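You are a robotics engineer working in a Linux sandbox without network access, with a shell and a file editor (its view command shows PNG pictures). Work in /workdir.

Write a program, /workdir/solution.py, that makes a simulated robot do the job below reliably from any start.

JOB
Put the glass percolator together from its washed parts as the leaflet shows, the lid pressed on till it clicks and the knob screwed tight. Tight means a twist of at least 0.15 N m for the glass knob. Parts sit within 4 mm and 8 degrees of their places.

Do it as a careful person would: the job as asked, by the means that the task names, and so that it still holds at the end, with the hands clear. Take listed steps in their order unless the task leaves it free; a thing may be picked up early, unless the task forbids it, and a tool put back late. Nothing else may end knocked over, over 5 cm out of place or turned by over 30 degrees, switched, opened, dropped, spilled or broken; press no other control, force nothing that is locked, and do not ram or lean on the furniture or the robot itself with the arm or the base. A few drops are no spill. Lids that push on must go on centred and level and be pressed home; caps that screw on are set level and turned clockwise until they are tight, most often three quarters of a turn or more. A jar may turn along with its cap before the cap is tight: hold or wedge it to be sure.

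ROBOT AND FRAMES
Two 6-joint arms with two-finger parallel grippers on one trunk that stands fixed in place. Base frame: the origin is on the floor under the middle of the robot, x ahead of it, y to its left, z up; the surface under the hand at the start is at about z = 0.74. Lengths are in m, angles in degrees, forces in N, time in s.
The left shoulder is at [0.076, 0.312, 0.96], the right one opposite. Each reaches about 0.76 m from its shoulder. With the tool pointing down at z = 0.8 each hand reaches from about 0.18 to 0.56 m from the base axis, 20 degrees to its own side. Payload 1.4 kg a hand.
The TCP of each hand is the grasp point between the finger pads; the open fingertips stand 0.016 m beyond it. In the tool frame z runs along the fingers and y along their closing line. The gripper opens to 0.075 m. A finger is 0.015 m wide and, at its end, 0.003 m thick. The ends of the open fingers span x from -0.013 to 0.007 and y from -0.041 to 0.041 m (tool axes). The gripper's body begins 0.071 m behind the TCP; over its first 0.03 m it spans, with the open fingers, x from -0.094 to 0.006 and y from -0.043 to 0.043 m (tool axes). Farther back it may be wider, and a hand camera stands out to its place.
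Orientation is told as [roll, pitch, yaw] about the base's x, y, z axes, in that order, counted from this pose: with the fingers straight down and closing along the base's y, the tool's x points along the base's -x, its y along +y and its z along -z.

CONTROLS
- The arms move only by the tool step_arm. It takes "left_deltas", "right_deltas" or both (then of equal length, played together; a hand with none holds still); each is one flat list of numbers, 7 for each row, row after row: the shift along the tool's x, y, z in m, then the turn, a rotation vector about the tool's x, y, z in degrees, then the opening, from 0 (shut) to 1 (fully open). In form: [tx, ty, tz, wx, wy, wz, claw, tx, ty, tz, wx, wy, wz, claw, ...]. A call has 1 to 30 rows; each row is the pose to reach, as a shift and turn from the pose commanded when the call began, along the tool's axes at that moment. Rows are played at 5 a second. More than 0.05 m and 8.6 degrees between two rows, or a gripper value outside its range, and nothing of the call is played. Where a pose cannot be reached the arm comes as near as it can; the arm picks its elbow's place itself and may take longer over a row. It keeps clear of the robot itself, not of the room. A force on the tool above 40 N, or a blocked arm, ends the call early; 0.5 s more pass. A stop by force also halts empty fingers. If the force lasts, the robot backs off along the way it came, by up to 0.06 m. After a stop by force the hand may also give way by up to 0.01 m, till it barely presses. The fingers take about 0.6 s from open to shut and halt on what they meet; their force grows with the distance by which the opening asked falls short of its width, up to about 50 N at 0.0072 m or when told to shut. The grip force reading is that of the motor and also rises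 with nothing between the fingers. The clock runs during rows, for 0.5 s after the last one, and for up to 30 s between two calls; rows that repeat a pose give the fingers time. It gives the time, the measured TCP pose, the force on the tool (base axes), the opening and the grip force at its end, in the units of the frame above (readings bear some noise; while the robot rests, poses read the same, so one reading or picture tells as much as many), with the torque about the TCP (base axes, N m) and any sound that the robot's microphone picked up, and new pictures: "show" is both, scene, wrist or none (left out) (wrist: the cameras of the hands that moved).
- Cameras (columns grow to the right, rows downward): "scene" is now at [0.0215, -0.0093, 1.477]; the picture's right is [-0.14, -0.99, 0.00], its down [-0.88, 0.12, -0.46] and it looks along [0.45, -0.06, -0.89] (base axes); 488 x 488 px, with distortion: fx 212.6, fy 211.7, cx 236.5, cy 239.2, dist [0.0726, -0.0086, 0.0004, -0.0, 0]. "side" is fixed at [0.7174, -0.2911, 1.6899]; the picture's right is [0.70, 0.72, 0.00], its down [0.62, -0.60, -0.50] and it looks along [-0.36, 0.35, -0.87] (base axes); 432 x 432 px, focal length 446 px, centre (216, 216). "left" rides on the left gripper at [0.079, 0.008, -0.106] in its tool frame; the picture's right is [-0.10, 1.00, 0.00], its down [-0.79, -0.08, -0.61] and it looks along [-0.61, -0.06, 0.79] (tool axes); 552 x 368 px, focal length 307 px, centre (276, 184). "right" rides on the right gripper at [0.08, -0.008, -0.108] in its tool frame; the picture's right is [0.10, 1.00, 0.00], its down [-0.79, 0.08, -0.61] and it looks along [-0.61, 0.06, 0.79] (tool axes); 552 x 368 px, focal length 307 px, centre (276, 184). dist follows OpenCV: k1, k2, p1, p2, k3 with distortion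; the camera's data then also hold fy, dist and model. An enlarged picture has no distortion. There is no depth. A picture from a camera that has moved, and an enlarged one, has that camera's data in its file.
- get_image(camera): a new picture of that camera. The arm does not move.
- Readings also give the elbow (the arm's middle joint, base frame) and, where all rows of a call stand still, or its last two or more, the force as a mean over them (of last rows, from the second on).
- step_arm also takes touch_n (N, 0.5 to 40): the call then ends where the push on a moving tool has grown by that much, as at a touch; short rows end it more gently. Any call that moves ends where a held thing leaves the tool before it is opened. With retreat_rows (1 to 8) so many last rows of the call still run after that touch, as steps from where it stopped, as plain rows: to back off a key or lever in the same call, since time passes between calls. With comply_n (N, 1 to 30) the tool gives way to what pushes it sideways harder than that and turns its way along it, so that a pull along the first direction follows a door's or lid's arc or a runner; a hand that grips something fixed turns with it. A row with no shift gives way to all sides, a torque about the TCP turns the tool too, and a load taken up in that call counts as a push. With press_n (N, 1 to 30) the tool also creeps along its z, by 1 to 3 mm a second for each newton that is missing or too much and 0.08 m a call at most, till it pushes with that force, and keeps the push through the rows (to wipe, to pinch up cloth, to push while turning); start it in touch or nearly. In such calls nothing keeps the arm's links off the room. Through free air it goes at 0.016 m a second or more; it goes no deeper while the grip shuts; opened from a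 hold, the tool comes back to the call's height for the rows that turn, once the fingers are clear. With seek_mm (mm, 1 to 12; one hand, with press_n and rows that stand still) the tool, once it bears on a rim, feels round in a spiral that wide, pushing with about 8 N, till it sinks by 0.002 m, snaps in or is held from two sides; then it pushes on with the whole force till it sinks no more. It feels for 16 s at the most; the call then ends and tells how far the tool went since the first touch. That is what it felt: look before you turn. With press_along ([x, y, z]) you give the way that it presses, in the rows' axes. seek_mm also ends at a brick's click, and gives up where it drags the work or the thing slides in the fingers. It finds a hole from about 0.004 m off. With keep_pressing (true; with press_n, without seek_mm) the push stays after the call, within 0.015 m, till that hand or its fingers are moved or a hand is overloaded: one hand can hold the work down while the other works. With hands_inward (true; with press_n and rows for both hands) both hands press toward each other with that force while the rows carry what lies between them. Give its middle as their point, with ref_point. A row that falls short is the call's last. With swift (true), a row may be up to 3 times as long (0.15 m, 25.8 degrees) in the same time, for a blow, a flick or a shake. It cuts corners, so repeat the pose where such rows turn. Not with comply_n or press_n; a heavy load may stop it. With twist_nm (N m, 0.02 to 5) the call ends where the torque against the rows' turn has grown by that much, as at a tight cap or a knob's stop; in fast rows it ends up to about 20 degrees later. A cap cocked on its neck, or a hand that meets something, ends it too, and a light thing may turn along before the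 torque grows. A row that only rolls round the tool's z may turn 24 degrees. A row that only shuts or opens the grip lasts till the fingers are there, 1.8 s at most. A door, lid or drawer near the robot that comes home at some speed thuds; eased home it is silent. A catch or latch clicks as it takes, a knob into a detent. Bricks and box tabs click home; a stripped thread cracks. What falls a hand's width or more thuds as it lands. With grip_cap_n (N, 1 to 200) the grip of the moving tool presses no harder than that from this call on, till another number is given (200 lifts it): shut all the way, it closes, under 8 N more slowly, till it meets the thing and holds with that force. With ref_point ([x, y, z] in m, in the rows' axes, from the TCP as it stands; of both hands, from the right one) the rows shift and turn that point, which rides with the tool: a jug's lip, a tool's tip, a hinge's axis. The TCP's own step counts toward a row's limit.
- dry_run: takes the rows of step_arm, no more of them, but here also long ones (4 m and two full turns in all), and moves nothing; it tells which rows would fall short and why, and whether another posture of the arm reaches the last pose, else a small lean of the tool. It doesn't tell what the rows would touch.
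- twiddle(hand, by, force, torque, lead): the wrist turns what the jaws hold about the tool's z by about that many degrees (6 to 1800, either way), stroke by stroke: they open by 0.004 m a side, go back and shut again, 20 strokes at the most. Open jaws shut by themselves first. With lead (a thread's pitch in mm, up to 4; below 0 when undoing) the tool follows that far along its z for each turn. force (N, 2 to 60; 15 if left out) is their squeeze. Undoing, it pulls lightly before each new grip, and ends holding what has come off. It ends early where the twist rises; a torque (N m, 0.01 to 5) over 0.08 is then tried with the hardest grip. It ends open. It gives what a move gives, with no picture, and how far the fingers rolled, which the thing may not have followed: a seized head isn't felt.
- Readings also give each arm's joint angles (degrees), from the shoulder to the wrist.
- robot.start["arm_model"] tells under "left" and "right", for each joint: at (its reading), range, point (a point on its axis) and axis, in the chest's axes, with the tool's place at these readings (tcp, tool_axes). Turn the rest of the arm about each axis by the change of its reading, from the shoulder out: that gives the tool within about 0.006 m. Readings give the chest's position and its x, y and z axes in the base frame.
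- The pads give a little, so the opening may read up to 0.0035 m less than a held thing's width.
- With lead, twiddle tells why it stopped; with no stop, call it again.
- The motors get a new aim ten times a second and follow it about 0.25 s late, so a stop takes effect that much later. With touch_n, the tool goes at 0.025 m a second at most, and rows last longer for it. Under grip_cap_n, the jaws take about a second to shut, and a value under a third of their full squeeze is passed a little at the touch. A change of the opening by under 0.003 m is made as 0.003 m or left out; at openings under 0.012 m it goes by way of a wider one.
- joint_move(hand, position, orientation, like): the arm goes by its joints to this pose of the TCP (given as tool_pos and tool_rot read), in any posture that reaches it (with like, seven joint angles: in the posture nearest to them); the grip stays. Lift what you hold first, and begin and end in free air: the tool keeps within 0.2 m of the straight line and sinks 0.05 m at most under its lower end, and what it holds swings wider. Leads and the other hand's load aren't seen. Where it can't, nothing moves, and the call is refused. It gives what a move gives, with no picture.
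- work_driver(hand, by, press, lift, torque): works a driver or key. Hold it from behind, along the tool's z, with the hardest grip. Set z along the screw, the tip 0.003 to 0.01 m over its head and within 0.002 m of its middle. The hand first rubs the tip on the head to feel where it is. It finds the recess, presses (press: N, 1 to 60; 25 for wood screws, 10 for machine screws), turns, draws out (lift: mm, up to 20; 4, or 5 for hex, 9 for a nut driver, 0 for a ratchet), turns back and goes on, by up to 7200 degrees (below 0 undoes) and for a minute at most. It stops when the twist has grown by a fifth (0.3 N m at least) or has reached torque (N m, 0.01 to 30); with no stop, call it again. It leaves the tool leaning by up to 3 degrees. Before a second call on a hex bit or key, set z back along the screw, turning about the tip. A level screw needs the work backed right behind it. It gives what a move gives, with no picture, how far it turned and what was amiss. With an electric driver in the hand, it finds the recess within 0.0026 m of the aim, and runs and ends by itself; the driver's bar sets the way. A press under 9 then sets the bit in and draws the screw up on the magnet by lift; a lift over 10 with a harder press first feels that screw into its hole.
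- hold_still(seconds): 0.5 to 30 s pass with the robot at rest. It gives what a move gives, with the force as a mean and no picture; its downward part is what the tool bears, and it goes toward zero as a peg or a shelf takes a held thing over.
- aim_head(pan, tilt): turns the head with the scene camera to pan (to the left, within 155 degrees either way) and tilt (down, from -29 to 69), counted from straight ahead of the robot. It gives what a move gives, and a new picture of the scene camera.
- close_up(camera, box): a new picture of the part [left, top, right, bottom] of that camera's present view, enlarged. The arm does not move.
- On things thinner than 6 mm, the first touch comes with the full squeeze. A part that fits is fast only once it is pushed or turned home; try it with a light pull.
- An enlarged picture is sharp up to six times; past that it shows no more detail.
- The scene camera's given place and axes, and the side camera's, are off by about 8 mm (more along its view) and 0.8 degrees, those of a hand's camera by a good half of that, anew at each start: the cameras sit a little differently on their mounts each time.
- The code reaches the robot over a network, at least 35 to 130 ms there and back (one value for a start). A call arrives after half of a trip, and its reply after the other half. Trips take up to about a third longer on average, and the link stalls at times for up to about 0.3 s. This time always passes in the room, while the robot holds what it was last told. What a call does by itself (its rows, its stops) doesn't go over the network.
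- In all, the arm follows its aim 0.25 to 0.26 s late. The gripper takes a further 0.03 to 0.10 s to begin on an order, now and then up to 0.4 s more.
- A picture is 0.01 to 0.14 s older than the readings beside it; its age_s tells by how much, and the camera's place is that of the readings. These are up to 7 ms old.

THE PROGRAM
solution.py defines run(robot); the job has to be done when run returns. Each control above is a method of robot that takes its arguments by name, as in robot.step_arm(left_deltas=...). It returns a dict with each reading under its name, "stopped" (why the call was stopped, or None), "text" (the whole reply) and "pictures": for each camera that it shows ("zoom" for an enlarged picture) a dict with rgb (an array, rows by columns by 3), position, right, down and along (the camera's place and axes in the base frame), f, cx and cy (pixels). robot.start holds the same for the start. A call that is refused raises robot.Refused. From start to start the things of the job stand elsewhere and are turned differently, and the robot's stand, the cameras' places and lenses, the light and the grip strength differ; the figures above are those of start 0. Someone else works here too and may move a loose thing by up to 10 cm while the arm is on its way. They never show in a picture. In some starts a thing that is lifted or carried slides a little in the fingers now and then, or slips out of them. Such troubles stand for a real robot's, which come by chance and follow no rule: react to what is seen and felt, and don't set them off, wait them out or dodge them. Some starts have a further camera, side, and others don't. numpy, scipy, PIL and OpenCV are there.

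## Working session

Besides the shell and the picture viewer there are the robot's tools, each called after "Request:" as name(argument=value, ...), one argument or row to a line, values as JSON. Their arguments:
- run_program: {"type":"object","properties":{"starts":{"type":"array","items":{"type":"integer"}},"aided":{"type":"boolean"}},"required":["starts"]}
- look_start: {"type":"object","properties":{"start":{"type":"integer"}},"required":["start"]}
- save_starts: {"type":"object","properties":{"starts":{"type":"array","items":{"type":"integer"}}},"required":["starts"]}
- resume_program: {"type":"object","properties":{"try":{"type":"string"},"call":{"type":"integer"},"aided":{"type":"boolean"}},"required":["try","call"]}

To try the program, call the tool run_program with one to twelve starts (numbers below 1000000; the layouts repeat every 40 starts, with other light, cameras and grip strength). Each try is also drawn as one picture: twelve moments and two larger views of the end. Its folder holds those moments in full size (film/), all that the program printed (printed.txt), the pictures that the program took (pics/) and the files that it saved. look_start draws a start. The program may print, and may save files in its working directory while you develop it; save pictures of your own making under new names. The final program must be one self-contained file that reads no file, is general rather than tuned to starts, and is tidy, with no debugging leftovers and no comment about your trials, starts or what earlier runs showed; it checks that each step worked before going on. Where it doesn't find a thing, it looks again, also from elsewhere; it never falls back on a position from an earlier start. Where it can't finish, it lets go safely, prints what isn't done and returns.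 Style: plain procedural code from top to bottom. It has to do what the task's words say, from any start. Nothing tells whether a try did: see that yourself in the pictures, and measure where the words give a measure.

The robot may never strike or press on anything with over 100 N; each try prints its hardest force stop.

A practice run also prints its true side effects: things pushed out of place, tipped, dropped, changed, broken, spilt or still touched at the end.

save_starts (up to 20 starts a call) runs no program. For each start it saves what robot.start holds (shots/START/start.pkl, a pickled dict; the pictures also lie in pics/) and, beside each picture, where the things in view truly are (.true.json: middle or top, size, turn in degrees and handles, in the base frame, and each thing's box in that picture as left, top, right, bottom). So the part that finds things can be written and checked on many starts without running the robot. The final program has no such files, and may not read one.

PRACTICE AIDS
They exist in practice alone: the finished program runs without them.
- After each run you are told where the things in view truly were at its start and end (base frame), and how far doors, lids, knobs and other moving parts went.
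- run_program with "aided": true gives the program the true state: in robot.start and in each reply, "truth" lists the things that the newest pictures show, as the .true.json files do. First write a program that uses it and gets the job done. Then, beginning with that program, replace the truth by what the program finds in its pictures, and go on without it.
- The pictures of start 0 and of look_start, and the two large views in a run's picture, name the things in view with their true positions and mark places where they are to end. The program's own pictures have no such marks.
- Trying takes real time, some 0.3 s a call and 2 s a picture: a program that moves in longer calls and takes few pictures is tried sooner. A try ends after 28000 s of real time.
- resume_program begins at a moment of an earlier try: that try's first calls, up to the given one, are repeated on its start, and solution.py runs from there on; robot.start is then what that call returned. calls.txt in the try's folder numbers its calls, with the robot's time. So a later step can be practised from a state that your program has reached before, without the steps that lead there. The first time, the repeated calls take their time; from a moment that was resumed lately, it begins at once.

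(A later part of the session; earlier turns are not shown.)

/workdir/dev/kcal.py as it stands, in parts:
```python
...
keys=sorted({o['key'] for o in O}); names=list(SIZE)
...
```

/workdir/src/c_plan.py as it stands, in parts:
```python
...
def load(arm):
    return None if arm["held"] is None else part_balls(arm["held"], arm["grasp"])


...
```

```bash
cd /workdir && cat src/c_plan.py src/d_vision.py src/x_survey.py
```

```text
# ---------------------------------------------------------------- keeping clear

# Balls (x, y, z, radius in mm, tool frame) that fill one finger, y counted from its pad, and the hand.
FINGER_BALLS = np.array([[-10, 2, 12, 4], [-3, 2, 12, 4], [3, 2, 12, 4], [0, 4, 0, 7], [-10, 4, 0, 7], [-19, 4, 0, 7],
                         [-3, 7, -18, 10], [-18, 7, -18, 10], [-33, 7, -18, 10], [-8, 11, -42, 14], [-32, 11, -42, 14],
                         [-56, 11, -42, 14], [-82, 12, -55, 13]]) / 1000
HAND_BALLS = np.array([[x, y, -82, 25] for x in (-73, -44, -15) for y in (-25, 25)]
                      + [[-44, 0, -120, 35], [-44, 0, -160, 35], [10, 0, -110, 12], [45, 0, -110, 12], [80, 0, -112, 24]]) / 1000
PLATFORM = np.array([[-0.2, -0.47, 0.80], [0.155, 0.47, 0.895]])


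def body_balls(arm, q, gap, held=None):
    """Centres and radii of the balls that fill the hand, what it holds, and the arm from the elbow on."""
    pose, _, points = forward(arm, q)
    finger = FINGER_BALLS + [0, gap / 2, 0, 0]
    own = np.vstack([finger, finger * [1, -1, 1, 1], HAND_BALLS] + ([] if held is None else [held]))
    wrist, elbow, bend = carry(pose, np.array([[-0.044, 0, -0.165]]))[..., 0, :], points[..., 2, :], points[..., 3, :]
    links = [wrist + (points[..., 4, :] - wrist) * share for share in (0, 0.9, 1.8)]
    links += [bend + (elbow - bend) * share for share in (0, 0.25, 0.5, 0.75)]
    return np.concatenate([carry(pose, own[:, :3]), np.stack(links, -2)], -2), np.r_[own[:, 3], np.full(len(links), 0.04)]


def part_balls(name, pose):
    """Balls that fill a part at this pose."""
    radius, height = SIZE[name]
    size = min(height / 2, radius, 0.008)
    rim = [[*(level(a)[:2] * (radius - size)), size, size] for a in range(0, 360, 30)]
    balls = np.array(rim + [[0, 0, z, size] for z in np.arange(size, height, 0.015)])
    return np.c_[carry(pose, balls[:, :3]), balls[:, 3]]


def posts(world, skip=()):
    """What stands on the table, as upright cylinders: x, y, radius and the height of the top."""
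    out = [[0.0, 0.0, 0.05, 1.6]]
    for name, pose in world["parts"].items():
        radius, height = SIZE[name]
        if name in skip:
            continue
        if name == STEM and pose[2, 2] > 0.9:
            out += [[*pose[:2, 3], 0.008, pose[2, 3] + height], [*pose[:2, 3], radius, pose[2, 3] + 0.015]]
        else:
            ends = carry(pose, np.outer(np.linspace(0, height, 5), UP))
            out += [[x, y, radius, z + radius * np.hypot(*pose[:2, 2])] for x, y, z in ends[0 if pose[2, 2] < 0.9 else 4:]]
    if POT in world["parts"]:
        pot = world["parts"][POT]
        for reach, radius, top in ((0.06, 0.012, 0.122), (0.082, 0.014, 0.122), (-0.06, 0.014, 0.135)):
            out.append([*carry(pot, np.array([reach, 0, 0]))[:2], radius, TABLE + top])
    if "board" in world and RING not in skip:
        out += [[*carry(world["board"], np.array([x, 0, 0]))[:2], 0.04, TABLE + 0.016] for x in (-0.055, -0.02, 0.02, 0.055)]
    return np.array(out)


def box_distance(points, low, high):
    beyond = np.maximum(low - points, points - high)
    return np.linalg.norm(np.maximum(beyond, 0), axis=-1) + np.minimum(beyond.max(-1), 0)


def clearance(world, arm, q, gap, held=None, skip=()):
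    """For each set of joint angles the least distance to the things on the table and to the robot itself."""
    centres, radii = body_balls(arm, q, gap, held)
    stand = np.vstack([posts(world, skip), [*arm["base"][:2], 0.05, 1.01]])
    aside = np.linalg.norm(centres[..., None, :2] - stand[:, :2], axis=-1) - stand[:, 2]
    above = centres[..., None, 2] - stand[:, 3]
    room = (np.hypot(np.maximum(aside, 0), np.maximum(above, 0)) + np.minimum(np.maximum(aside, above), 0)).min(-1)
    room = np.minimum(room, box_distance(centres, *PLATFORM))
    for pose, low, high in world["boxes"]:
        room = np.minimum(room, box_distance(carry(np.linalg.inv(pose), centres), low, high))
    # The table is no hindrance to the fingers and what they hold.
    rest = np.r_[np.zeros(2 * len(FINGER_BALLS)), np.ones(len(HAND_BALLS)), np.zeros(0 if held is None else len(held)), np.ones(7)]
    room = np.minimum(room, centres[..., 2] - TABLE + 0.04 * (1 - rest))
    other = world["arms"][HANDS[arm["hand"] == "left"]]
    far, far_radii = body_balls(other, joints(other), other["gap"])
    far, far_radii = far[2 * len(FINGER_BALLS) - 1:], far_radii[2 * len(FINGER_BALLS) - 1:]
    room = np.minimum(room, (np.linalg.norm(centres[..., None, :] - far, axis=-1) - far_radii - 0.02).min(-1))
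    return (room - radii).min(-1)


def load(arm):
    return None if arm["held"] is None else part_balls(arm["held"], arm["grasp"])


def raised(arm, q, heights, reaches):
    """Postures above this one: at each height, and drawn in to each reach."""
    pose = forward(arm, q)[0]
    out = pose[:3, 3] - arm["base"]
    goals = [frame(pose[:3, :3], np.r_[arm["base"][:2] + out[:2] * min(1, reach / np.hypot(*out[:2])), max(z, pose[2, 3])])
             for z in heights for reach in reaches]
    return inverse(arm, np.array(goals), q)[0]


def travel(world, arm, goal, gap=None, skip=()):
    """Move to these joint angles by the shortest of some ways that keeps clear of everything."""
    gap = arm["gap"] if gap is None else gap
    width = arm["opening"] if arm["held"] else max(gap, arm["opening"])
    start = joints(arm)
    heights, reaches = (0.82, 0.87, 0.92, 0.97, 1.02, 1.06), (0.8, 0.42, 0.3)
    ups, downs = raised(arm, start, heights, reaches), raised(arm, goal, heights, reaches)
    ways = [[start, start, goal, goal]] + [[start, a, b, goal] for a, b in zip(ups, downs)]
    ways += [[start, a, goal, goal] for a in ups] + [[start, start, b, goal] for b in downs]
    ways = np.array(ways)
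    samples = np.concatenate([np.linspace(ways[:, k], ways[:, k + 1], n) for k, n in enumerate((8, 24, 8))])
    tips = forward(arm, samples)[0][..., :3, 3]
    length = np.linalg.norm(np.diff(tips, axis=0), axis=-1).sum(0)
    best, best_cost = None, np.inf
    for k in np.argsort(length):
        if length[k] > best_cost:
            break
        room = clearance(world, arm, samples[:, k], width, load(arm), skip)
        ends = [room[i] + 0.25 * np.linalg.norm(tips[:, k] - tips[i, k], axis=1) for i in (0, -1)]
        lack = np.maximum(np.minimum(np.minimum(*ends), 0.035) - room, 0).max()
        if length[k] + 40 * lack < best_cost:
            best, best_cost, best_lack = ways[k], length[k] + 40 * lack, lack
    if best_lack > 0.025:
        raise Trouble("there is no clear way for the %s arm" % arm["hand"])
    return glide(arm, best[1:], gap)


def park(world, arm):
    """Fold the arm away to its own side, out of the head camera's view."""
    side = 1 if arm["hand"] == "left" else -1
    goal = frame(attitude(75 * side, 0), np.r_[(arm["base"] + 0.2 * level(75 * side))[:2], 0.99])
    q = inverse(arm, goal)[0]
    if np.abs(q - joints(arm)).max() > 8:
        travel(world, arm, q)


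# ---------------------------------------------------------------- edge models in pictures

def prepare(shot, camera=None):
    """A picture with its gradients. The camera's frame is the picture's own unless one is given."""
    rgb = shot["rgb"].astype(np.float32)
    red, green, blue = np.moveaxis(rgb, 2, 0)
    lab = cv2.GaussianBlur(np.dstack([rgb.mean(2), (red - blue) * 0.6, (red + blue - 2 * green) * 0.35]), (0, 0), 0.8)
    gx, gy = cv2.Sobel(lab, -1, 1, 0, scale=0.125), cv2.Sobel(lab, -1, 0, 1, scale=0.125)
    return {"rgb": shot["rgb"], "lab": lab, "gx": gx, "gy": gy, "free": np.ones(lab.shape[:2], bool),
            "grain": float(np.median(np.sqrt((gx[::3, ::3] ** 2 + gy[::3, ::3] ** 2).sum(2)))),
            "camera": camera_of(shot) if camera is None else camera,
            "f": shot["f"], "centre": np.array([shot["cx"], shot["cy"]]) - 0.5}


def camera_of(shot):
    return frame(Rotation.from_matrix(np.c_[shot["right"], shot["down"], shot["along"]]).as_matrix(), shot["position"])


def project(pic, points):
    x = (points - pic["camera"][:3, 3]) @ pic["camera"][:3, :3]
    return pic["centre"] + pic["f"] * x[..., :2] / np.maximum(x[..., 2:], 1e-3), x[..., 2]


def ray(pic, uv):
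    x = (np.asarray(uv, float) - pic["centre"]) / pic["f"]
    return np.concatenate([x, np.ones_like(x[..., :1])], -1) @ pic["camera"][:3, :3].T


def onto_plane(pic, uv, z):
    eye, way = pic["camera"][:3, 3], ray(pic, uv)
    return eye + way * (z - eye[2]) / np.minimum(way[..., 2:], -1e-3)


def edge_offsets(pic, uv, normal, reach):
    """For each point the offset along its normal to the best edge nearby, and that edge's strength (0 to 1)."""
    s = np.arange(-np.ceil(reach) - 1, np.ceil(reach) + 1.01, 0.5 if reach < 8 else 1.0)
    tangent = np.c_[-normal[:, 1], normal[:, 0]]
    across, sideways = 0, 0
    for shift in (-1.5, 0, 1.5):
        xy = ((uv + shift * tangent)[:, None] + s[:, None] * normal[:, None]).astype(np.float32)
        gx, gy = (cv2.remap(pic[k], xy, None, cv2.INTER_LINEAR) for k in ("gx", "gy"))
        across = across + (gx * normal[:, :1, None] + gy * normal[:, 1:, None]) / 3
        sideways = sideways + (gx * tangent[:, :1, None] + gy * tangent[:, 1:, None]) / 3
    g = np.linalg.norm(across, axis=2)
    clean = np.maximum(g ** 2 - 6 * (sideways ** 2).sum(2), 0)
    strength = (clean / (g ** 2 + (1.5 * pic["grain"] + 0.8) ** 2))[:, 1:-1]
    peak = (g[:, 1:-1] >= g[:, :-2]) & (g[:, 1:-1] > g[:, 2:])
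    merit = peak * strength * g[:, 1:-1] ** 0.3 * np.exp(-(s[1:-1] / reach) ** 2 * 1.5)
    k, i = merit.argmax(1), np.arange(len(uv))
    a, b, c = g[i, k], g[i, k + 1], g[i, k + 2]
    fine = np.clip(0.5 * (a - c) / np.minimum(a - 2 * b + c, -1e-6), -0.5, 0.5)
    return s[k + 1] + fine * (s[1] - s[0]), np.where(merit[i, k] > 0, strength[i, k], 0)


NEAR, FAR = 1, -1


def circle(r, z, half=0, bulge=0.0):
    """A round edge, or its near or far half. With a bulge it is the outline of a rounded edge of that radius
    round this circle: the outer outline, or below zero the inner one."""
    a = np.linspace(0, 2 * np.pi, 8 * int(4.5 + r / 5), endpoint=False)
    return np.column_stack(np.broadcast_arrays(r * np.cos(a), r * np.sin(a), z, -np.sin(a), np.cos(a), 0, bulge, half))


def flanks(r, low, high):
    """The two outlines of a cylinder."""
    z = np.linspace(low, high, 7 + 2 * int((high - low) / 8))[1:-1]
    return np.vstack([np.column_stack(np.broadcast_arrays(0, 0, z, 0, 0, 1, side, 0)) for side in (r, -r)])


def wire(points, radius):
    """The two outlines of a bent wire."""
    along = unit(np.gradient(points, axis=0))
    return np.vstack([np.column_stack([points, along, np.full(len(points), side), np.zeros(len(points))])
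                      for side in (radius, -radius)])


def coil(r, turns, heights, radius):
    t = np.linspace(turns[0], turns[-1], 180)
    return wire(np.c_[r * np.cos(2 * np.pi * t), r * np.sin(2 * np.pi * t), np.interp(t, turns, heights)], radius)


def model(profile, *edges):
    """Edges, and the profile (r, z, r, z, ...) of a solid of revolution just inside them that hides what is behind."""
    e = np.vstack(edges)
    return {"at": e[:, :3] / 1000, "along": e[:, 3:6], "bulge": e[:, 6] / 1000, "half": e[:, 7],
            "profile": np.reshape(profile, (-1, 2)) / 1000}


MODELS = {
    POT: model([45.6, 106, 45.6, 116], circle(44.61, 132), circle(41.89, 131.2), circle(45.83, 117.9, NEAR),
               circle(45.83, 104.6, NEAR), circle(44.11, 117.7, FAR), circle(44.11, 103.7, FAR), flanks(44.96, 8, 100)),
    STEM: model([0, 0.3, 27.5, 0.3, 27.5, 3.6, 7, 13, 3.6, 13, 3.6, 55.6, 7.2, 55.6, 7.2, 57, 3.6, 57, 3.6, 140.2, 2, 141.9, 0, 141.9],
                circle(27.9, 3.9, FAR), circle(27.9, 4.25, NEAR), flanks(3.88, 16, 54), flanks(3.88, 60, 139),
                circle(3.88, 140.45), circle(2.19, 142.1), circle(7.52, 57.3)),
    SPRING: model([], coil(5.82, [0, 0.72, 5.3, 6.02], [0.8, 0.85, 17.35, 17.4], 0.63)),
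    COLLAR: model([4.8, 0.3, 9.3, 0.3, 9.3, 8.6, 5.6, 8.6, 4.8, 0.3], circle(8.86, 8.11, FAR, 1.02), circle(8.86, 1.02, NEAR, 1.02),
                  flanks(9.88, 1, 8), circle(5.43, 9.1, NEAR), circle(4.58, 7.98, FAR), circle(9.9, 8.4, NEAR)),
    BASKET: model([5, 0.3, 29, 0.3, 29.5, 2, 29.5, 35.6, 28.2, 35.6, 28.2, 2, 5.9, 2, 5.9, 35.5, 5, 35.5, 5, 0.3],
                  circle(29.93, 35.9), circle(27.86, 35.9), circle(28.55, 1.38, NEAR, 1.38), flanks(29.93, 2, 34),
                  circle(6.18, 35.85), circle(4.52, 35.85), flanks(6.18, 10, 34)),
    FILTER: model([7.5, 0.3, 26, 0.3, 26, 1.2, 10, 1.2, 10, 18.6, 7.5, 18.6, 7.5, 0.3],
                  circle(26.4, 1.57, FAR), circle(26.4, 1.39, NEAR), circle(9.65, 18.6, FAR, 0.71), flanks(10.36, 3, 19),
                  circle(7.03, 19.72, NEAR), circle(7.1, 19.52, FAR), circle(10.36, 1.84, NEAR)),
    PLATE: model([5, 0.3, 29, 0.3, 29, 1.5, 8.4, 1.5, 8.4, 13.5, 7.5, 14.5, 5, 14.5, 5, 0.3],
                 circle(29.47, 1.83), circle(6.87, 13.5, FAR, 1.96), flanks(8.83, 3, 14), circle(4.55, 14.9),
                 circle(8.17, 15, NEAR), circle(8.83, 1.83, NEAR)),
    LID: model([40, 0.3, 40, 7.3, 45.5, 7.3, 45.5, 9.6, 19, 17.9, 13.7, 17.9, 13.7, 31.5, 12.2, 31.5, 12.2, 15],
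               circle(45.86, 9.87), circle(45.86, 7.02, NEAR), circle(14, 31.86), circle(11.85, 31.86),
               flanks(14, 20, 31), circle(14, 18.17, NEAR)),
    RING: model([16.1, 0.6, 19.4, 0.6, 19.4, 2.7, 16.1, 2.7, 16.1, 0.6], circle(19.05, 2.49, FAR, 0.85),
                circle(19.05, 0.85, NEAR, 0.85), circle(16.36, 2.54, NEAR, -0.8), circle(16.36, 0.8, FAR, -0.8)),
    KNOB: model([0, 0.3, 18.6, 0.3, 18.6, 17.4, 16.8, 22.7, 10, 27.6, 0, 27.6], circle(19.02, 17.62), circle(17.07, 22.98),
                circle(9.97, 28.03), circle(18.72, 0.3, NEAR, 0.3), flanks(19.02, 1, 17)),
}


def behind_solid(profile, points, eye):
    """Which points a solid of revolution hides from the eye (all in the solid's frame)."""
    way = unit(eye - points)
    rise = np.where(np.abs(way[:, 2:]) < 1e-4, 1e-4, way[:, 2:])
    r0, z0 = profile[:-1].T
    dr, dz = np.diff(profile, axis=0).T
    t0, dt = (z0 - points[:, 2:]) / rise, dz / rise
    ax, ay = points[:, :1] + way[:, :1] * t0, points[:, 1:2] + way[:, 1:2] * t0
    bx, by = way[:, :1] * dt, way[:, 1:2] * dt
    a, b, c = bx * bx + by * by - dr * dr, ax * bx + ay * by - r0 * dr, ax * ax + ay * ay - r0 * r0
    root = b * b - a * c
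    out = np.zeros(len(points), bool)
    for sign in (-1, 1):
        s = (-b + sign * np.sqrt(np.maximum(root, 0))) / np.where(a == 0, 1e-18, a)
        out |= ((root > 1e-9 * b * b) & (s >= 0) & (s <= 1) & (t0 + s * dt > 0.0005)).any(1)
    return out


def behind_hull(planes, points, eye, margin=0.0004):
    """Which points a convex body, given by its planes, hides from the eye."""
    here, there = points @ planes[:, :3].T + planes[:, 3] - margin, planes[:, :3] @ eye + planes[:, 3] - margin
    cut = here / np.where(here == there, 1e-12, here - there)
    enter = np.where(here > 0, np.where(there > 0, np.inf, cut), 0).max(1)
    return enter < np.where((there > 0) & (here <= 0), cut, 1).min(1)


def outline(m, pose, pic):
    """The model's edge points in the base frame, their pixels, their normals there, and which can be seen."""
    camera = pic["camera"][:3, 3]
    eye = (camera - pose[:3, 3]) @ pose[:3, :3]
    t, bulge = m["along"], m["bulge"][:, None]
    v = eye - m["at"]
    v = v - t * (v * t).sum(1, keepdims=True)
    lean = np.minimum(np.abs(bulge) / np.linalg.norm(v, axis=1, keepdims=True), 1)
    local = m["at"] + bulge * np.sqrt(1 - lean ** 2) * np.cross(t, unit(v)) + np.abs(bulge) * lean * unit(v)
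    points = carry(pose, local)
    uv, depth = project(pic, points)
    d = unit(project(pic, points + 1e-5 * t @ pose[:3, :3].T)[0] - uv + 1e-12)
    seen = (depth > 0.02) & (m["half"] * ((eye - m["at"]) * m["at"])[:, :2].sum(1) >= 0)
    seen &= ~behind_solid(m["profile"], local, eye)
    if not len(m["profile"]):
        # A bare wire: its nearer runs hide the farther ones.
        spine, near = project(pic, carry(pose, m["at"][:len(uv) // 2]))
        width = 1.25 * m["bulge"][0] * pic["f"] / near
        seen &= ~((((uv[:, None] - spine) ** 2).sum(2) < width ** 2) & (near < depth[:, None] - 0.0008)).any(1)
    return points, uv, np.c_[d[:, 1], -d[:, 0]], seen


def in_view(pic, points, uv):
    """Which points lie in the picture and behind nothing that is known to be in the way."""
    camera = pic["camera"][:3, 3]
    seen = (uv > 2).all(1) & (uv < np.array(pic["free"].shape[::-1]) - 3).all(1)
    for planes in pic.get("hulls", ()):
        seen &= ~behind_hull(planes, points, camera)
    for profile, pose in pic.get("solids", ()):
        back = np.linalg.inv(pose)
        seen &= ~behind_solid(profile, carry(back, points), carry(back, camera))
    return seen


def fit(m, pose, pics, slack=(0.02, 0.02, 0.02, 6, 6, 0.01), prior=None, reaches=(6, 5, 4, 3, 2.5, 2, 2)):
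    """Pull the model's pose onto the edges in the pictures. Slack is how far it may stray from the prior
    along and about the base's axes. Gives the pose, the share of its edges that was found, and the covariance."""
    prior = pose if prior is None else prior
    stiff = np.diag(1 / np.square(np.r_[slack[:3], np.radians(slack[3:])]))
    score, info = 0.0, stiff
    for reach in reaches:
        rows, offsets, strengths, total = [], [], [], 0
        for pic in pics:
            points, uv, normal, seen = outline(m, pose, pic)
            total += seen.sum()
            seen &= in_view(pic, points, uv)
            if seen.sum() < 8:
                continue
            points, uv, normal = points[seen], uv[seen], normal[seen]
            offset, strength = edge_offsets(pic, uv, normal, reach)
            pull = np.c_[pic["f"] * normal, -((uv - pic["centre"]) * normal).sum(1)] @ pic["camera"][:3, :3].T
            pull /= project(pic, points)[1][:, None]
            rows.append(np.c_[pull, np.cross(points - pose[:3, 3], pull)])
            offsets.append(offset)
            strengths.append(strength)
        if not rows:
            return pose, 0.0, np.linalg.inv(stiff)
        rows, offsets, strengths = np.vstack(rows), np.concatenate(offsets), np.concatenate(strengths)
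        off = np.r_[pose[:3, 3] - prior[:3, 3], turn_of(pose[:3, :3] @ prior[:3, :3].T)]
        step = np.zeros(6)
        for width in np.geomspace(reach * 0.6, 0.45 + 0.1 * reach, 5):
            weight = 0.5 * strengths / (1 + ((offsets - rows @ step) / width) ** 2) ** 2
            info = rows.T @ (rows * weight[:, None]) + stiff
            step = np.linalg.solve(info, rows.T @ (weight * offsets) - stiff @ off)
        score = np.sum(strengths / (1 + (offsets - rows @ step) ** 4)) / max(len(rows), 0.3 * total)
        pose = frame(turn(step[3:]) @ pose[:3, :3], pose[:3, 3] + step[:3])
    return pose, score, np.linalg.inv(info)


def polish(m, found, pics, slack, prior):
    """Fit again from poses that look much alike, to get out of a fit to the wrong one of two close edges."""
    pivot = m["at"].mean(0)
    radius = np.linalg.norm(m["at"] - pivot, axis=1).mean()
    for _ in range(3):
        pose = found[0]
        middle = carry(pose, pivot)
        sight = middle - pics[0]["camera"][:3, 3]
        pixel = np.linalg.norm(sight) / pics[0]["f"]
        across = unit(np.cross(sight, pose[:3, 2]))
        guesses = []
        for sign in (-1, 1):
            rot = turn(across * sign * min(4 * pixel / radius, np.radians(slack[3])))
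            guesses += [frame(rot @ pose[:3, :3], middle + rot @ (pose[:3, 3] - middle)),
                        shifted(pose, sight * sign * 3 * pixel / radius), shifted(pose, pose[:3, 2] * sign * 5 * pixel)]
        best = max((fit(m, guess, pics, slack, prior, (4, 3, 2, 2)) for guess in guesses), key=lambda x: x[1])
        if best[1] < found[1] + 0.02:
            break
        found = best
    return found


def edge_field(pic, blur):
    """How strong the edges are, by doubled direction, as two channels."""
    if ("field", blur) not in pic:
        gx, gy = pic["gx"], pic["gy"]
        xx, yy, xy = ((a * b).sum(2) for a, b in ((gx, gx), (gy, gy), (gx, gy)))
        field = np.dstack([xx - yy, 2 * xy]) / (xx + yy + (2 * pic["grain"] + 1) ** 2)[..., None]
        pic["field", blur] = cv2.GaussianBlur(field * pic["free"][..., None], (0, 0), blur)
    return pic["field", blur]


def slide(m, pose, pic, window, blur=1.6, count=3):
    """Slide the model's outline over the picture by up to so many pixels: the best shifts, with their scores."""
    _, uv, normal, seen = outline(m, pose, pic)
    seen &= (uv > -window).all(1) & (uv < np.array(pic["free"].shape[::-1]) + window).all(1)
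    if seen.sum() < 8:
        return []
    uv, normal = np.rint(uv[seen]).astype(int), normal[seen]
    low, high = uv.min(0), uv.max(0)
    stamp = np.zeros((high[1] - low[1] + 1, high[0] - low[0] + 1, 2), np.float32)
    np.add.at(stamp, (uv[:, 1] - low[1], uv[:, 0] - low[0]), np.c_[normal[:, 0] ** 2 - normal[:, 1] ** 2, 2 * normal.prod(1)])
    shift = np.float32([[1, 0, window - low[0]], [0, 1, window - low[1]]])
    size = stamp.shape[1] + 2 * window, stamp.shape[0] + 2 * window
    area = cv2.warpAffine(edge_field(pic, blur), shift, size, flags=cv2.INTER_NEAREST)
    match = cv2.matchTemplate(area, stamp, cv2.TM_CCORR) / len(uv)
    v, u = np.nonzero(match >= cv2.dilate(match, np.ones((7, 7))))
    return [(match[v[k], u[k]], np.array([u[k], v[k]]) - window) for k in np.argsort(-match[v, u])[:count]]


def locate(m, pose, pic, aside=0.03, deep=0.02, tries=4, spins=(0,), tilt=6.0):
    """Search across and along the line of sight round the expected pose, then fit the best finds."""
    eye = pic["camera"][:3, 3]
    middle = carry(pose, m["at"].mean(0))
    z = project(pic, middle)[1]
    size = np.ptp(m["at"], axis=0).max() * pic["f"] / z
    found = []
    for spin in spins:
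        for dz in np.linspace(-deep, deep, 1 + 2 * int(deep / z * size / 7 + 0.6)) if deep / z * size > 2.8 else [0]:
            guess = frame(pose[:3, :3] @ turn(UP * np.radians(spin)), pose[:3, 3] + (middle - eye) * dz / z)
            for score, shift in slide(m, guess, pic, int(np.clip(aside * pic["f"] / z, 2, 250))):
                found.append((score, shifted(guess, pic["camera"][:3, :2] @ shift * (z + dz) / pic["f"])))
    found.sort(key=lambda x: -x[0])
    slack = (0.01, 0.01, 0.01, tilt, tilt, 0.01 if len(spins) == 1 else 20)
    best = max((fit(m, guess, [pic], slack) for _, guess in found[:tries]), key=lambda x: x[1], default=(pose, 0.0, None))
    if best[1] < 0.15:
        return best
    return polish(m, best, [pic], slack, frame(swing(best[0][:3, 2], pose[:3, 2]) @ best[0][:3, :3], best[0][:3, 3]))


# One finger's corners (x, distance from its pad, z in mm): its outline as its camera sees it, and its two bodies.
FINGER_OUTLINE = np.array([[-45.5, 1.64, -29.1], [-9.2, -0.22, 13.06], [4.39, 0.18, 15.85], [4.39, 2.85, 15.04],
                           [4.64, 7.59, -12.16], [4.88, 24.15, -52.24]])
FINGER_WAIST = [[4.6, 0.5, -12.2], [4.6, 7.6, -12.2], [-31, 0.9, -12.2], [-31, 7.6, -12.2]]
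FINGER_BODIES = (FINGER_WAIST + [[4.4, 0, 15.9], [4.4, 2.9, 15.1], [-10, 0, 14], [-10, 2.9, 14]],
                 FINGER_WAIST + [[5, 3, -64], [5, 25, -52], [6, 25, -64], [-73, 2.5, -64], [-73, 25, -64]])
RAILS = [[x, y, z] for x in (-94, 7) for y in (-62, 62) for z in (-62.5, -90)]


def both_fingers(corners, gap):
    return [(np.array(corners) + [0, gap * 500, 0]) * [1, side, 1] for side in (1, -1)]


def hand_picture(shot, tool, mount, gap):
    """A hand camera's picture, with the hand's own shape marked as being in the way."""
    pic = prepare(shot, tool @ mount)
    bodies = [carry(tool, np.array(c) / 1000) for c in [RAILS] + [f for b in FINGER_BODIES for f in both_fingers(b, gap)]]
    pic["hulls"] = [ConvexHull(corners).equations for corners in bodies]
    covered = np.zeros(pic["free"].shape, np.uint8)
    for corners in bodies:
        cv2.fillConvexPoly(covered, cv2.convexHull(np.rint(project(pic, corners)[0]).astype(np.int32)), 1)
    pic["free"] = cv2.dilate(covered, np.ones((7, 7))) == 0
    return pic


import pickle
LOG=[]
def rec(tag,arm,r,**kw):
    pic=list(r['pictures'].values())[0]
    LOG.append(dict(tag=tag,hand=arm and arm['hand'],q=arm and arm['q'].copy(),opening=arm and arm['opening'],pic=pic,reply=arm and {k:v for k,v in arm['reply'].items() if k not in('pictures','truth','text')},**kw))
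    for t in r.get('truth',[]): TR[t['name']]=t
    return pic
TR={}
def proj(p,X):
    d=np.array(X)-p['position']; z=d@p['along']
    return np.array([p['cx']+p['f']*d@p['right']/z, p['cy']+p['f']*d@p['down']/z]),z
def run(robot):
    arms={h:new_arm(robot,h) for h in HANDS}
    world={'arms':arms,'parts':{},'boxes':[]}
    for h in HANDS:
        arm=arms[h]
        for g in (0.075,0.025):
            set_gap(arm,g)
            pass
            rec('finger zoom',arm,robot.close_up(camera=h,box=[276-150,184-110,276+150,184+90]))
        set_gap(arm,0.075)
    for h in HANDS: park(world,arms[h])
    r=robot.aim_head(pan=0,tilt=60); rec('head full',None,r)
    for v in (130,220):
        for u in (14,104,194,284,374):
            rec('head tile',None,robot.close_up(camera='scene',box=[u,v,u+100,v+100]))
    if FULL:
      for n,t in TR.items():
        if n in SIZE:
            c=np.array(t['centre']); c[2]=t['foot_top_z'][0]
            if n==POT: c-=0.0105*level(t['yaw'])
            world['parts'][n]=frame(turn(UP*np.radians(t['yaw'])),c)
      rng=np.random.default_rng(int(robot.start['left_tool_pos'][0]*1e4))
      for h in HANDS:
        arm=arms[h]
        for n,pose in world['parts'].items():
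            done=0
            for k in range(12):
                yaw=heading(pose[:3,3]-arm['base'])+rng.uniform(-50,50)*(k%2); pitch=rng.uniform(-38,0)
                R=attitude(yaw,pitch); view=R@np.array([-0.6,0,0.8])
                top=pose[:3,3]+UP*SIZE[n][1]
                g=frame(R,top+UP*0.04-view*rng.uniform(0.0,0.03))
                q,miss=inverse(arm,g)
                if miss>1e-3 or clearance(world,arm,q,0.075)<0.018 or g[0,3]>0.58: continue
                try: why=travel(world,arm,q)
                except Trouble as e: print(e); continue
                if why: print(n,why,arm['reply']['text'][-900:-400])
                err=arm['q']-q; ERR.append(err)
                p=rec('full',arm,robot.get_image(camera=h),name=n)
                mid=top-UP*min(SIZE[n][1]/2,0.05)
                uv,z=proj(p,mid); rad=min((max(SIZE[n][0],min(SIZE[n][1]/2,0.06))+0.028)*p['f']/z,175)
                uv=np.clip(uv,[1.5*rad,rad],[552-1.5*rad,368-rad])
                rec('zoom',arm,robot.close_up(camera=h,box=[float(x) for x in(uv[0]-1.5*rad,uv[1]-rad,uv[0]+1.5*rad,uv[1]+rad)]),name=n)
                done+=1
                if done==3: break
        park(world,arm)
        print(h,'sag',arm['sag'].round(2),'fr',arm['friction'].round(2))
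      print(len(ERR),np.mean(ERR,0).round(2),np.std(ERR,0).round(2))
    pickle.dump((LOG,TR,{k:v for k,v in robot.start.items() if k!='pictures'}),open('log.pkl','wb'))
ERR=[]
FULL=False
```

```bash
cd /workdir && cat dev/lib.py dev/ov.py dev/finger2.py dev/o1.py; ls runs; cat shots/0/pics/*scene.true.json | head -c 3000
```

```text
import sys,pickle,glob,types,time,json,os,re
sys.path.insert(0,'/workdir/dev')
from plot import *
def use(*files):
    g=sys._getframe(1).f_globals
    for f in files: exec(compile(open('/workdir/src/'+f).read(),f,'exec'),g)
np.set_printoptions(precision=2,suppress=True,linewidth=220)
def overlay(m, pose, pic, scale=2, crop=True, im=None, size=None):
    pts, uv, normal, seen = outline(m, pose, pic); seen&=in_view(pic,pts,uv)
    if size and seen.any(): scale=size/(np.ptp(uv[seen],axis=0).max()+24)
    if im is None:
        im = cv2.resize((255*(pic["rgb"]/255.)**0.8).astype(np.uint8), None, fx=scale, fy=scale, interpolation=cv2.INTER_CUBIC)
    if not seen.any(): return im
    off, st = edge_offsets(pic, uv[seen], normal[seen], 2)
    for (u, v), o, s in zip((uv[seen] + 0.5) * scale - 0.5, off, st):
        cv2.circle(im, (int(u * 16), int(v * 16)), 14, (0, 255, 0) if s > 0.4 and abs(o) < 1 else (255, 0, 255), -1, cv2.LINE_AA, 4)
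    if crop:
        lo = np.maximum((uv[seen].min(0) - 12) * scale, 0).astype(int); hi = ((uv[seen].max(0) + 12) * scale).astype(int)
        im = im[lo[1]:hi[1], lo[0]:hi[0]]
    return np.ascontiguousarray(im[::-1,::-1] if pic['rgb'].shape[1]==552 else im)
from lib import *
use('a_head.py','b_arm.py','d_vision.py')
from scipy.optimize import least_squares
D=pickle.load(open('/workdir/tmp/fingers.pkl','rb'))
P=D[0]['pics']
OBS=[[(0,-1,(306,515)),(4,-1,(387,1556))][:0]+[(1,-1,(1048,450)),(5,-1,(1194,1550))],
 [(1,-1,(1049,268)),(1,1,(1477,232)),(5,-1,(1188,1365)),(5,1,(1331,1350))],
 [(1,-1,(1035,221)),(1,1,(1481,184)),(5,-1,(1180,1313)),(5,1,(1329,1300))],
 [(1,-1,(1022,219)),(1,1,(1497,180)),(5,-1,(1166,1311)),(5,1,(1345,1297))],
 [(1,-1,(944,322)),(1,1,(1590,277)),(5,-1,(1117,1413)),(5,1,(1397,1391))],
 [(0,-1,(106,425)),(0,1,(750,375)),(4,-1,(228,1525)),(4,1,(630,1505))]]
def cam(M,e): return frame(turn(np.radians(e[3:]))@M[:3,:3],M[:3,3]+e[:3]/1000)
def res(v):
    V=v[6:].reshape(-1,3); out=[v[:3]/4,v[3:6]/0.4,[(V[2,2]-16)*2,(V[2,0]-5)]]
    for x,obs in zip(V,OBS):
        for k,s,uv in obs:
            out.append(project(dict(P[k][0],camera=cam(D[0]['M'],v[:6])),np.array([x[0]/1000,s*(P[k][1]/2+x[1]/1000),x[2]/1000]))[0]-((np.array(uv)-[828*(k%2),552*(k//2)]+0.5)/1.5-0.5))
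    return np.concatenate(out)
r=least_squares(res,np.zeros(6+18)); print(r.x[:6],r.x[6:].reshape(-1,3),np.abs(r.fun).max())
V=r.x[6:].reshape(-1,3); V[0]=[-50,0,-20]
def pts(V,gap,s,n=(14,8,2,14,14)):
    A=[];T=[]
    for a,b,k in zip(V,V[1:],n):
        A.append(np.linspace(a,b,k+2)[1:-1]); T.append(np.tile(unit(b-a),(k,1)))
    A=np.vstack(A)/1000; T=np.vstack(T); return (A+[0,gap/2,0])*[1,s,1],T*[1,s,1]
def proj(p,M,V,gap):
    A,T=(np.vstack(x) for x in zip(pts(V,gap,1),pts(V,gap,-1))); q=dict(p,camera=M)
    uv=project(q,A)[0]; d=unit(project(q,A+1e-5*T)[0]-uv); return uv,np.c_[d[:,1],-d[:,0]]
E=np.zeros((len(D),6))
# coarse search for each mount
for i,d in enumerate(D):
    best=[]
    dark=[cv2.GaussianBlur(p['lab'][...,0],(0,0),1) for p,g in d['pics']]
    for dx in np.arange(-8,8.1,1.5):
      for dy in np.arange(-8,8.1,0.75):
        for dz in (-6,-3,0,3,6):
          e=np.r_[np.array([0.79,0,0.61])*dx+[0,dy,0]+np.array([-0.61,0,0.79])*dz,0,0,0]; sc=0
          for k in (0,4):
            p,g=d['pics'][k]; uv,n=proj(p,cam(d['M'],e),V,g); n[len(n)//2:]*=-1
            f=lambda x:cv2.remap(dark[k],x[None].astype(np.float32),None,cv2.INTER_LINEAR)[0]
            sc+=np.mean(np.clip(f(uv+2*n)-f(uv-2*n),-30,30))
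          best.append((abs(sc),e))
    E[i]=max(best,key=lambda x:x[0])[1]
for reach in (8,6,4,3,2):
    obs=[]
    for i,d in enumerate(D):
        for p,g in d['pics']:
            uv,n=proj(p,cam(d['M'],E[i]),V,g); ok=(uv>3).all(1)&(uv<[548,364]).all(1)
            o,s=edge_offsets(p,np.clip(uv,0,600),n,reach); obs.append((i,p,g,uv+o[:,None]*n,n,s*ok))
    def res(v):
        W=v[:18].reshape(-1,3); e=v[18:].reshape(-1,6); out=[(e/[3,3,3,.4,.4,.4]).ravel(),[(W[2,2]-16)*10,W[2,1]*0,(W[0,0]+50)],(W-V).ravel()*0.3]
        for i,p,g,t,n,s in obs: out.append(((proj(p,cam(D[i]['M'],e[i]),W,g)[0]-t)*n).sum(1)*s)
        return np.concatenate(out)
    r=least_squares(res,np.r_[V.ravel(),E.ravel()],loss='soft_l1',f_scale=0.7,max_nfev=6)
    V=r.x[:18].reshape(-1,3); E=r.x[18:].reshape(-1,6); print(reach,np.median(np.abs(r.fun)),flush=True)
print(V); print(E); print(E.mean(0),E.std(0))
pickle.dump((V,{d['name']:cam(d['M'],e) for d,e in zip(D,E)}),open('/workdir/tmp/mounts.pkl','wb'))
ims=[]
for i in (0,3,6,9):
  for k in (1,5):
    p,g=D[i]['pics'][k]; im=(255*(p['rgb']/255.)**0.6).astype(np.uint8); uv,n=proj(p,cam(D[i]['M'],E[i]),V,g)
    for u,v in uv: cv2.circle(im,(int(u*16),int(v*16)),16,(255,0,0),-1,cv2.LINE_AA,4)
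    ims.append(im)
sheet(ims,'/workdir/tmp/a.png',4)
from lib import *
use('a_head.py','d_vision.py')
L,TR,st=pickle.load(open('/workdir/runs/013_start5/log.pkl','rb'))
full=[r['pic'] for r in L if r['tag']=='head full'][0]; print({k:v for k,v in full.items() if k!='rgb'})
tiles=[r['pic'] for r in L if r['tag']=='head tile']
eye=np.array(full['position']); S=1300; W,H=int(1.4*S),int(0.8*S)
uu,vv=np.meshgrid(np.arange(W),np.arange(H)); P=np.dstack([0.9-vv/S,0.7-uu/S,0*uu+TABLE]); out=np.zeros((H,W,3),np.uint8)
for t in tiles:
    p=prepare(t); uv=project(p,P)[0].astype(np.float32); ok=((uv>1)&(uv<486)).all(2); out[ok]=cv2.remap(t['rgb'],uv,None,cv2.INTER_CUBIC)[ok]
sheet([out],'/workdir/tmp/a.png',1)
002_start0
004_start4
005_start4
006_start4
007_start4
008_start4
008_start6
009_start4
009_start6
010_start4
011_start1
011_start2
012_start4
013_start1
013_start12
013_start14
013_start18
013_start5
013_start7
013_start9
{"time_s": 0.0, "things": [{"name": "percolator pot", "centre": [0.388, 0.02, 0.806], "size": [0.165, 0.09, 0.133], "yaw": 166.0, "tilt": 0, "foot_top_z": [0.74, 0.873], "box": [202, 203, 230, 254]}, {"name": "pump stem", "centre": [0.416, 0.143, 0.811], "size": [0.056, 0.056, 0.142], "yaw": 78.0, "tilt": 0, "foot_top_z": [0.74, 0.882], "box": [176, 216, 194, 242]}, {"name": "basket spring", "centre": [0.271, 0.243, 0.749], "size": [0.014, 0.013, 0.018], "yaw": -130.0, "tilt": 0, "foot_top_z": [0.74, 0.758], "box": [155, 272, 161, 277]}, {"name": "brass collar", "centre": [0.175, 0.295, 0.744], "size": [0.02, 0.019, 0.009], "yaw": 72.0, "tilt": 0, "foot_top_z": [0.74, 0.749]}, {"name": "coffee basket", "centre": [0.529, -0.203, 0.758], "size": [0.06, 0.06, 0.036], "yaw": -54.0, "tilt": 0, "foot_top_z": [0.74, 0.776], "box": [261, 201, 276, 210]}, {"name": "mesh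 filter", "centre": [0.402, -0.297, 0.75], "size": [0.053, 0.053, 0.02], "yaw": -68.0, "tilt": 0, "foot_top_z": [0.74, 0.76], "box": [291, 226, 304, 233]}, {"name": "spreader plate", "centre": [0.552, 0.316, 0.748], "size": [0.06, 0.06, 0.015], "yaw": 95.0, "tilt": 0, "foot_top_z": [0.74, 0.755], "box": [135, 206, 151, 218]}, {"name": "sealing ring", "centre": [0.348, 0.277, 0.762], "size": [0.04, 0.04, 0.004], "yaw": -120.0, "tilt": 0, "foot_top_z": [0.76, 0.763], "box": [142, 249, 154, 260]}, {"name": "pot lid", "centre": [0.304, -0.231, 0.756], "size": [0.092, 0.092, 0.032], "yaw": -94.0, "tilt": 0, "foot_top_z": [0.74, 0.772], "box": [274, 239, 300, 262]}, {"name": "glass knob", "centre": [0.291, -0.362, 0.754], "size": [0.038, 0.038, 0.028], "yaw": 110.0, "tilt": 0, "foot_top_z": [0.74, 0.768], "box": [316, 244, 329, 256]}, {"name": "draining board", "centre": [0.373, 0.32, 0.75], "size": [0.17, 0.064, 0.021], "yaw": -120.0, "tilt": 0, "foot_top_z": [0.74, 0.761], "box": [112, 236, 162, 268]}]}
```

```bash
cd /workdir && cat dev/plot.py dev/kcal.py | head -120; python3 -c "
import pickle,numpy as np
s=pickle.load(open('shots/0/start.pkl','rb'))
np.set_printoptions(precision=3,suppress=True)
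for k,v in s['arm_model']['left'].items(): print(k,np.array(v).tolist())
print(s.keys())"
```

```text
import numpy as np, cv2
COL=[(200,0,0),(0,140,0),(0,0,220),(200,120,0),(150,0,150),(0,150,150),(90,90,90)]
def plot(series,title='',size=(480,320),dots=True):
    W,H=size; im=np.full((H,W,3),255,np.uint8)
    X=np.concatenate([np.asarray(s[0],float) for s in series]); Y=np.concatenate([np.asarray(s[1],float) for s in series])
    x0,x1,y0,y1=X.min(),X.max()+1e-9,Y.min(),Y.max()+1e-9
    f=lambda x,y:(int(45+(x-x0)/(x1-x0)*(W-55)),int(H-22-(y-y0)/(y1-y0)*(H-42)))
    for v in np.linspace(y0,y1,5):
        cv2.line(im,f(x0,v),f(x1,v),(225,225,225)); cv2.putText(im,f'{v:.3g}',(0,f(x0,v)[1]),0,0.38,(0,0,0))
    for v in np.linspace(x0,x1,5):
        cv2.line(im,f(v,y0),f(v,y1),(225,225,225)); cv2.putText(im,f'{v:.3g}',(f(v,y0)[0]-15,H-6),0,0.38,(0,0,0))
    for k,s in enumerate(series):
        P=[f(x,y) for x,y in zip(s[0],s[1])]
        if len(s)<3:
            for a,b in zip(P,P[1:]): cv2.line(im,a,b,COL[k%7],1,cv2.LINE_AA)
        if dots:
            for a in P: cv2.circle(im,a,2,COL[k%7],-1)
    cv2.putText(im,title,(50,13),0,0.45,(0,0,0))
    return im
def sheet(ims,name,n=4,scale=1):
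    from PIL import Image
    H=max(i.shape[0] for i in ims); W=max(i.shape[1] for i in ims)
    ims=[np.pad(i,((0,H-i.shape[0]),(0,W-i.shape[1]),(0,0))) for i in ims]
    while len(ims)%n: ims.append(ims[0]*0)
    im=np.vstack([np.hstack(ims[i:i+n]) for i in range(0,len(ims),n)])
    if scale!=1: im=cv2.resize(im,None,fx=scale,fy=scale,interpolation=cv2.INTER_AREA)
    Image.fromarray(im).save(name)
from lib import *
use('a_head.py','b_arm.py')
from scipy.optimize import least_squares
O=pickle.load(open('/workdir/tmp/obs.pkl','rb'))
order={}
for d in glob.glob('/workdir/runs/01[23]*/log.pkl'):
    for i,r in enumerate(pickle.load(open(d,'rb'))[0]):
        if r['tag']=='zoom': order[tuple(r['q'])]=i
O=sorted([o for o in O if o['score']>0.38],key=lambda o:order[tuple(o['q'])])
keys=sorted({o['key'] for o in O}); names=list(SIZE)
G={k:[o for o in O if o['key']==k] for k in keys}
for k,g in G.items():
    g[0]['Q']=np.array([o['q'] for o in g]); T=np.array([np.linalg.inv(o['tool']) for o in g])
    g[0]['loc']=T@np.array([o['meas'] for o in g]); g[0]['eye']=(T@np.array([o['cam'] for o in g]))[:,:3,3]
    pose,ax,pt=forward(g[0]['arm'],g[0]['Q'])
    a0=g[0]['arm']; F=np.array([np.r_[o['F'][o['arm']['hand']+'_contact_force'],o['F'][o['arm']['hand']+'_torque']] for o in g])
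    g[0]['way']=np.sign(np.diff(np.vstack([g[0]['Q'][:1]*0+[75*(1 if 'left' in k else -1)*a0['axis'][0,2],0,90,80,90,0],g[0]['Q']]),axis=0))
    # gravity moments: masses at elbow, wrist, hand
    hand=carry(pose,np.array([[-0.044,0,-0.11]]))[:,0]; m=[(pt[:,2],1.5,2),(pt[:,3],1.0,3),(pt[:,4],0.4,4),(hand,0.8,6)]
    g[0]['tau']=np.array([sum(w*9.81*(np.cross(p-pt[:,j],-UP)*ax[:,j]).sum(1) for p,w,upto in m if j<upto) for j in range(6)]).T
def run(per,common,show=False):
    NP={'joint':6,'toolrot':3,'toolpos':3,'flex':4,'gain':6,'basepos':3,'baserot':2,'play':6}
    sd={'joint':2,'toolrot':2,'toolpos':3,'flex':0.3,'gain':0.02,'basepos':15,'baserot':2,'play':0.3}
    n1=sum(NP[p] for p in per); n0=sum(NP[p] for p in common)
    def split(v,kinds):
        out={};i=0
        for p in kinds: out[p]=v[i:i+NP[p]]; i+=NP[p]
        return out
    def res(v,raw=False):
        sc=v[:10]; dz=v[10:20]; C=split(v[20:20+n0],common); out=[sc/np.array([3,1,5,3,.3,.3,1,.3,.3,.3]),dz/np.array([5,1,1,1,.3,.3,1,.3,1,.3])]+[C[p]/sd[p]/3 for p in C]; R=[]
        for i,(k,g) in enumerate(G.items()):
            P=split(v[20+n0+i*n1:20+n0+(i+1)*n1],per); out+=[P[p]/sd[p] for p in P]
            get=lambda p: P.get(p,np.zeros(NP[p]))+C.get(p,0)
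            a=g[0]; q=a['Q']+get('joint')+get('gain')*(a['Q']-[0,45,85,30,90,0]); q=q-get('play')*a['way']; f=get('flex'); q=q+a['tau']*np.r_[0,f[0],f[1],f[2]*5,f[3]*5,0]
            T=frame(turn(np.radians(np.r_[get('baserot'),0])),get('basepos')/1000)@forward(a['arm'],q)[0]@frame(turn(np.radians(get('toolrot'))),get('toolpos')/1000)
            a['T']=T
            idx=[names.index(o['n']) for o in g]; mid=np.array([o['mid'] for o in g]); s=1+sc[idx]/100
            c=(a['loc'][:,:3,:3]@mid[...,None])[...,0]+a['loc'][:,:3,3]; c=a['eye']+(c-a['eye'])*s[:,None]
            w=(T[:,:3,:3]@c[...,None])[...,0]+T[:,:3,3]; tr=np.array([o['true'][:3,3] for o in g])+UP*(mid[:,2]*s+dz[idx]/1000)[:,None]
            ax=(T[:,:3,:3]@a['loc'][:,:3,2:3])[...,0]
            r=np.c_[(w-tr)*1000,np.degrees(ax[:,:2])]; R.append(r); out.append((r/[.7,.7,.4,0.35,0.35]).ravel())
        return np.vstack(R) if raw else np.concatenate(out)
    x=np.zeros(20+n0+n1*len(G))
    for it in range(2):
        f=res(x); J=np.array([(res(x+1e-4*e)-f)/1e-4 for e in np.eye(len(x))]).T; d=np.linalg.lstsq(J,-f,rcond=None)[0]
        for k in range(10):
            w=1/(1+((f+J@d)/2)**2); d=np.linalg.solve((J.T*w)@J,-(J.T*w)@f)
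        x=x+d
    r=types.SimpleNamespace(x=x,cost=np.log1p((res(x)/2)**2).sum()*2); R=res(r.x,True)
    print(per,common,'cost',round(r.cost),'mad',1.48*np.median(np.abs(R),0),flush=True)
    if show:
        pickle.dump({tuple(o['q']):o['tool']@np.linalg.inv(T) for g in G.values() for o,T in zip(g,g[0]['T'])},open('/workdir/tmp/corr.pkl','wb'))
        P=[(o,x) for o,x in zip([o for g in G.values() for o in g],R) if o['n']==POT]; print('pot axis',np.median([x[:2]@o['true'][:2,:2] for o,x in P],0))
        print('scale%',dict(zip([n.split()[-1] for n in names],r.x[:10].round(2).tolist()))); print('dz',r.x[10:20]); print('common',r.x[20:20+n0]); X=r.x[20+n0:].reshape(len(G),-1); print(X.mean(0),X.std(0))
        print('tcp err'); E=[]
        for x,g in zip(X,G.values()):
            a=g[0]; f=r.x[20:24]; T=frame(turn(np.radians(np.r_[x[9:11],0])),x[6:9]/1000)@forward(a['arm'],a['Q']+x[:6]+a['tau']*np.r_[0,f[0],f[1],f[2]*5,f[3]*5,0])[0]; E.append((T-forward(a['arm'],a['Q'])[0])[:,:3,3]*1000)
        print(np.vstack(E).mean(0),np.vstack(E).std(0),np.mean([e.std(0) for e in E],0),'tau',np.vstack([g[0]['tau'] for g in G.values()]).mean(0))
        N=np.array([o['n'] for g in G.values() for o in g])
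        for n in names: print(n,np.median(R[N==n],0),1.48*np.median(np.abs(R[N==n]-np.median(R[N==n],0)),0))
if __name__=='__main__':
    run(['joint','basepos','baserot'],['flex','toolpos'],True)
at [-36.67, 5.82, 0.0, 92.52, 82.0, 90.33, -35.87]
range [[-148.0, 173.0], [-88.0, 118.0], [0.0, 0.0], [2.0, 175.0], [-88.0, 88.0], [2.0, 178.0], [-118.0, 118.0]]
point [[0.06, 0.3, -0.0409], [0.0761, 0.3119, 0.0], [0.0761, 0.3119, 0.0], [0.0975, 0.3279, 0.2626], [0.299, 0.4779, 0.2865], [0.3303, 0.5012, 0.2122], [0.2983, 0.4777, 0.1772]]
axis [[0.0, 0.0, -1.0], [-0.5972, 0.8021, 0.0], [0.0, 0.0, 0.0], [-0.5972, 0.8021, 0.0], [-0.5972, 0.8021, 0.0], [0.8021, 0.5972, -0.0059], [0.0081, -0.0011, 1.0]]
slides [False, False, False, False, False, False, False]
tcp [0.2532, 0.4772, 0.0465]
tool_axes [[-0.9999, -0.014, 0.0081], [-0.014, 0.9999, 0.0012], [-0.0081, 0.0011, -1.0]]
dict_keys(['stopped', 'text', 'clock', 'left_tool_pos', 'left_tool_rot', 'left_contact_force', 'left_torque', 'left_finger_gap', 'left_finger_force', 'left_joint angles', 'left_elbow', 'right_tool_pos', 'right_tool_rot', 'right_contact_force', 'right_torque', 'right_finger_gap', 'right_finger_force', 'right_joint angles', 'right_elbow', 'chest position', 'chest axes', 'head pan, tilt', 'pictures', 'arm_model'])
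```

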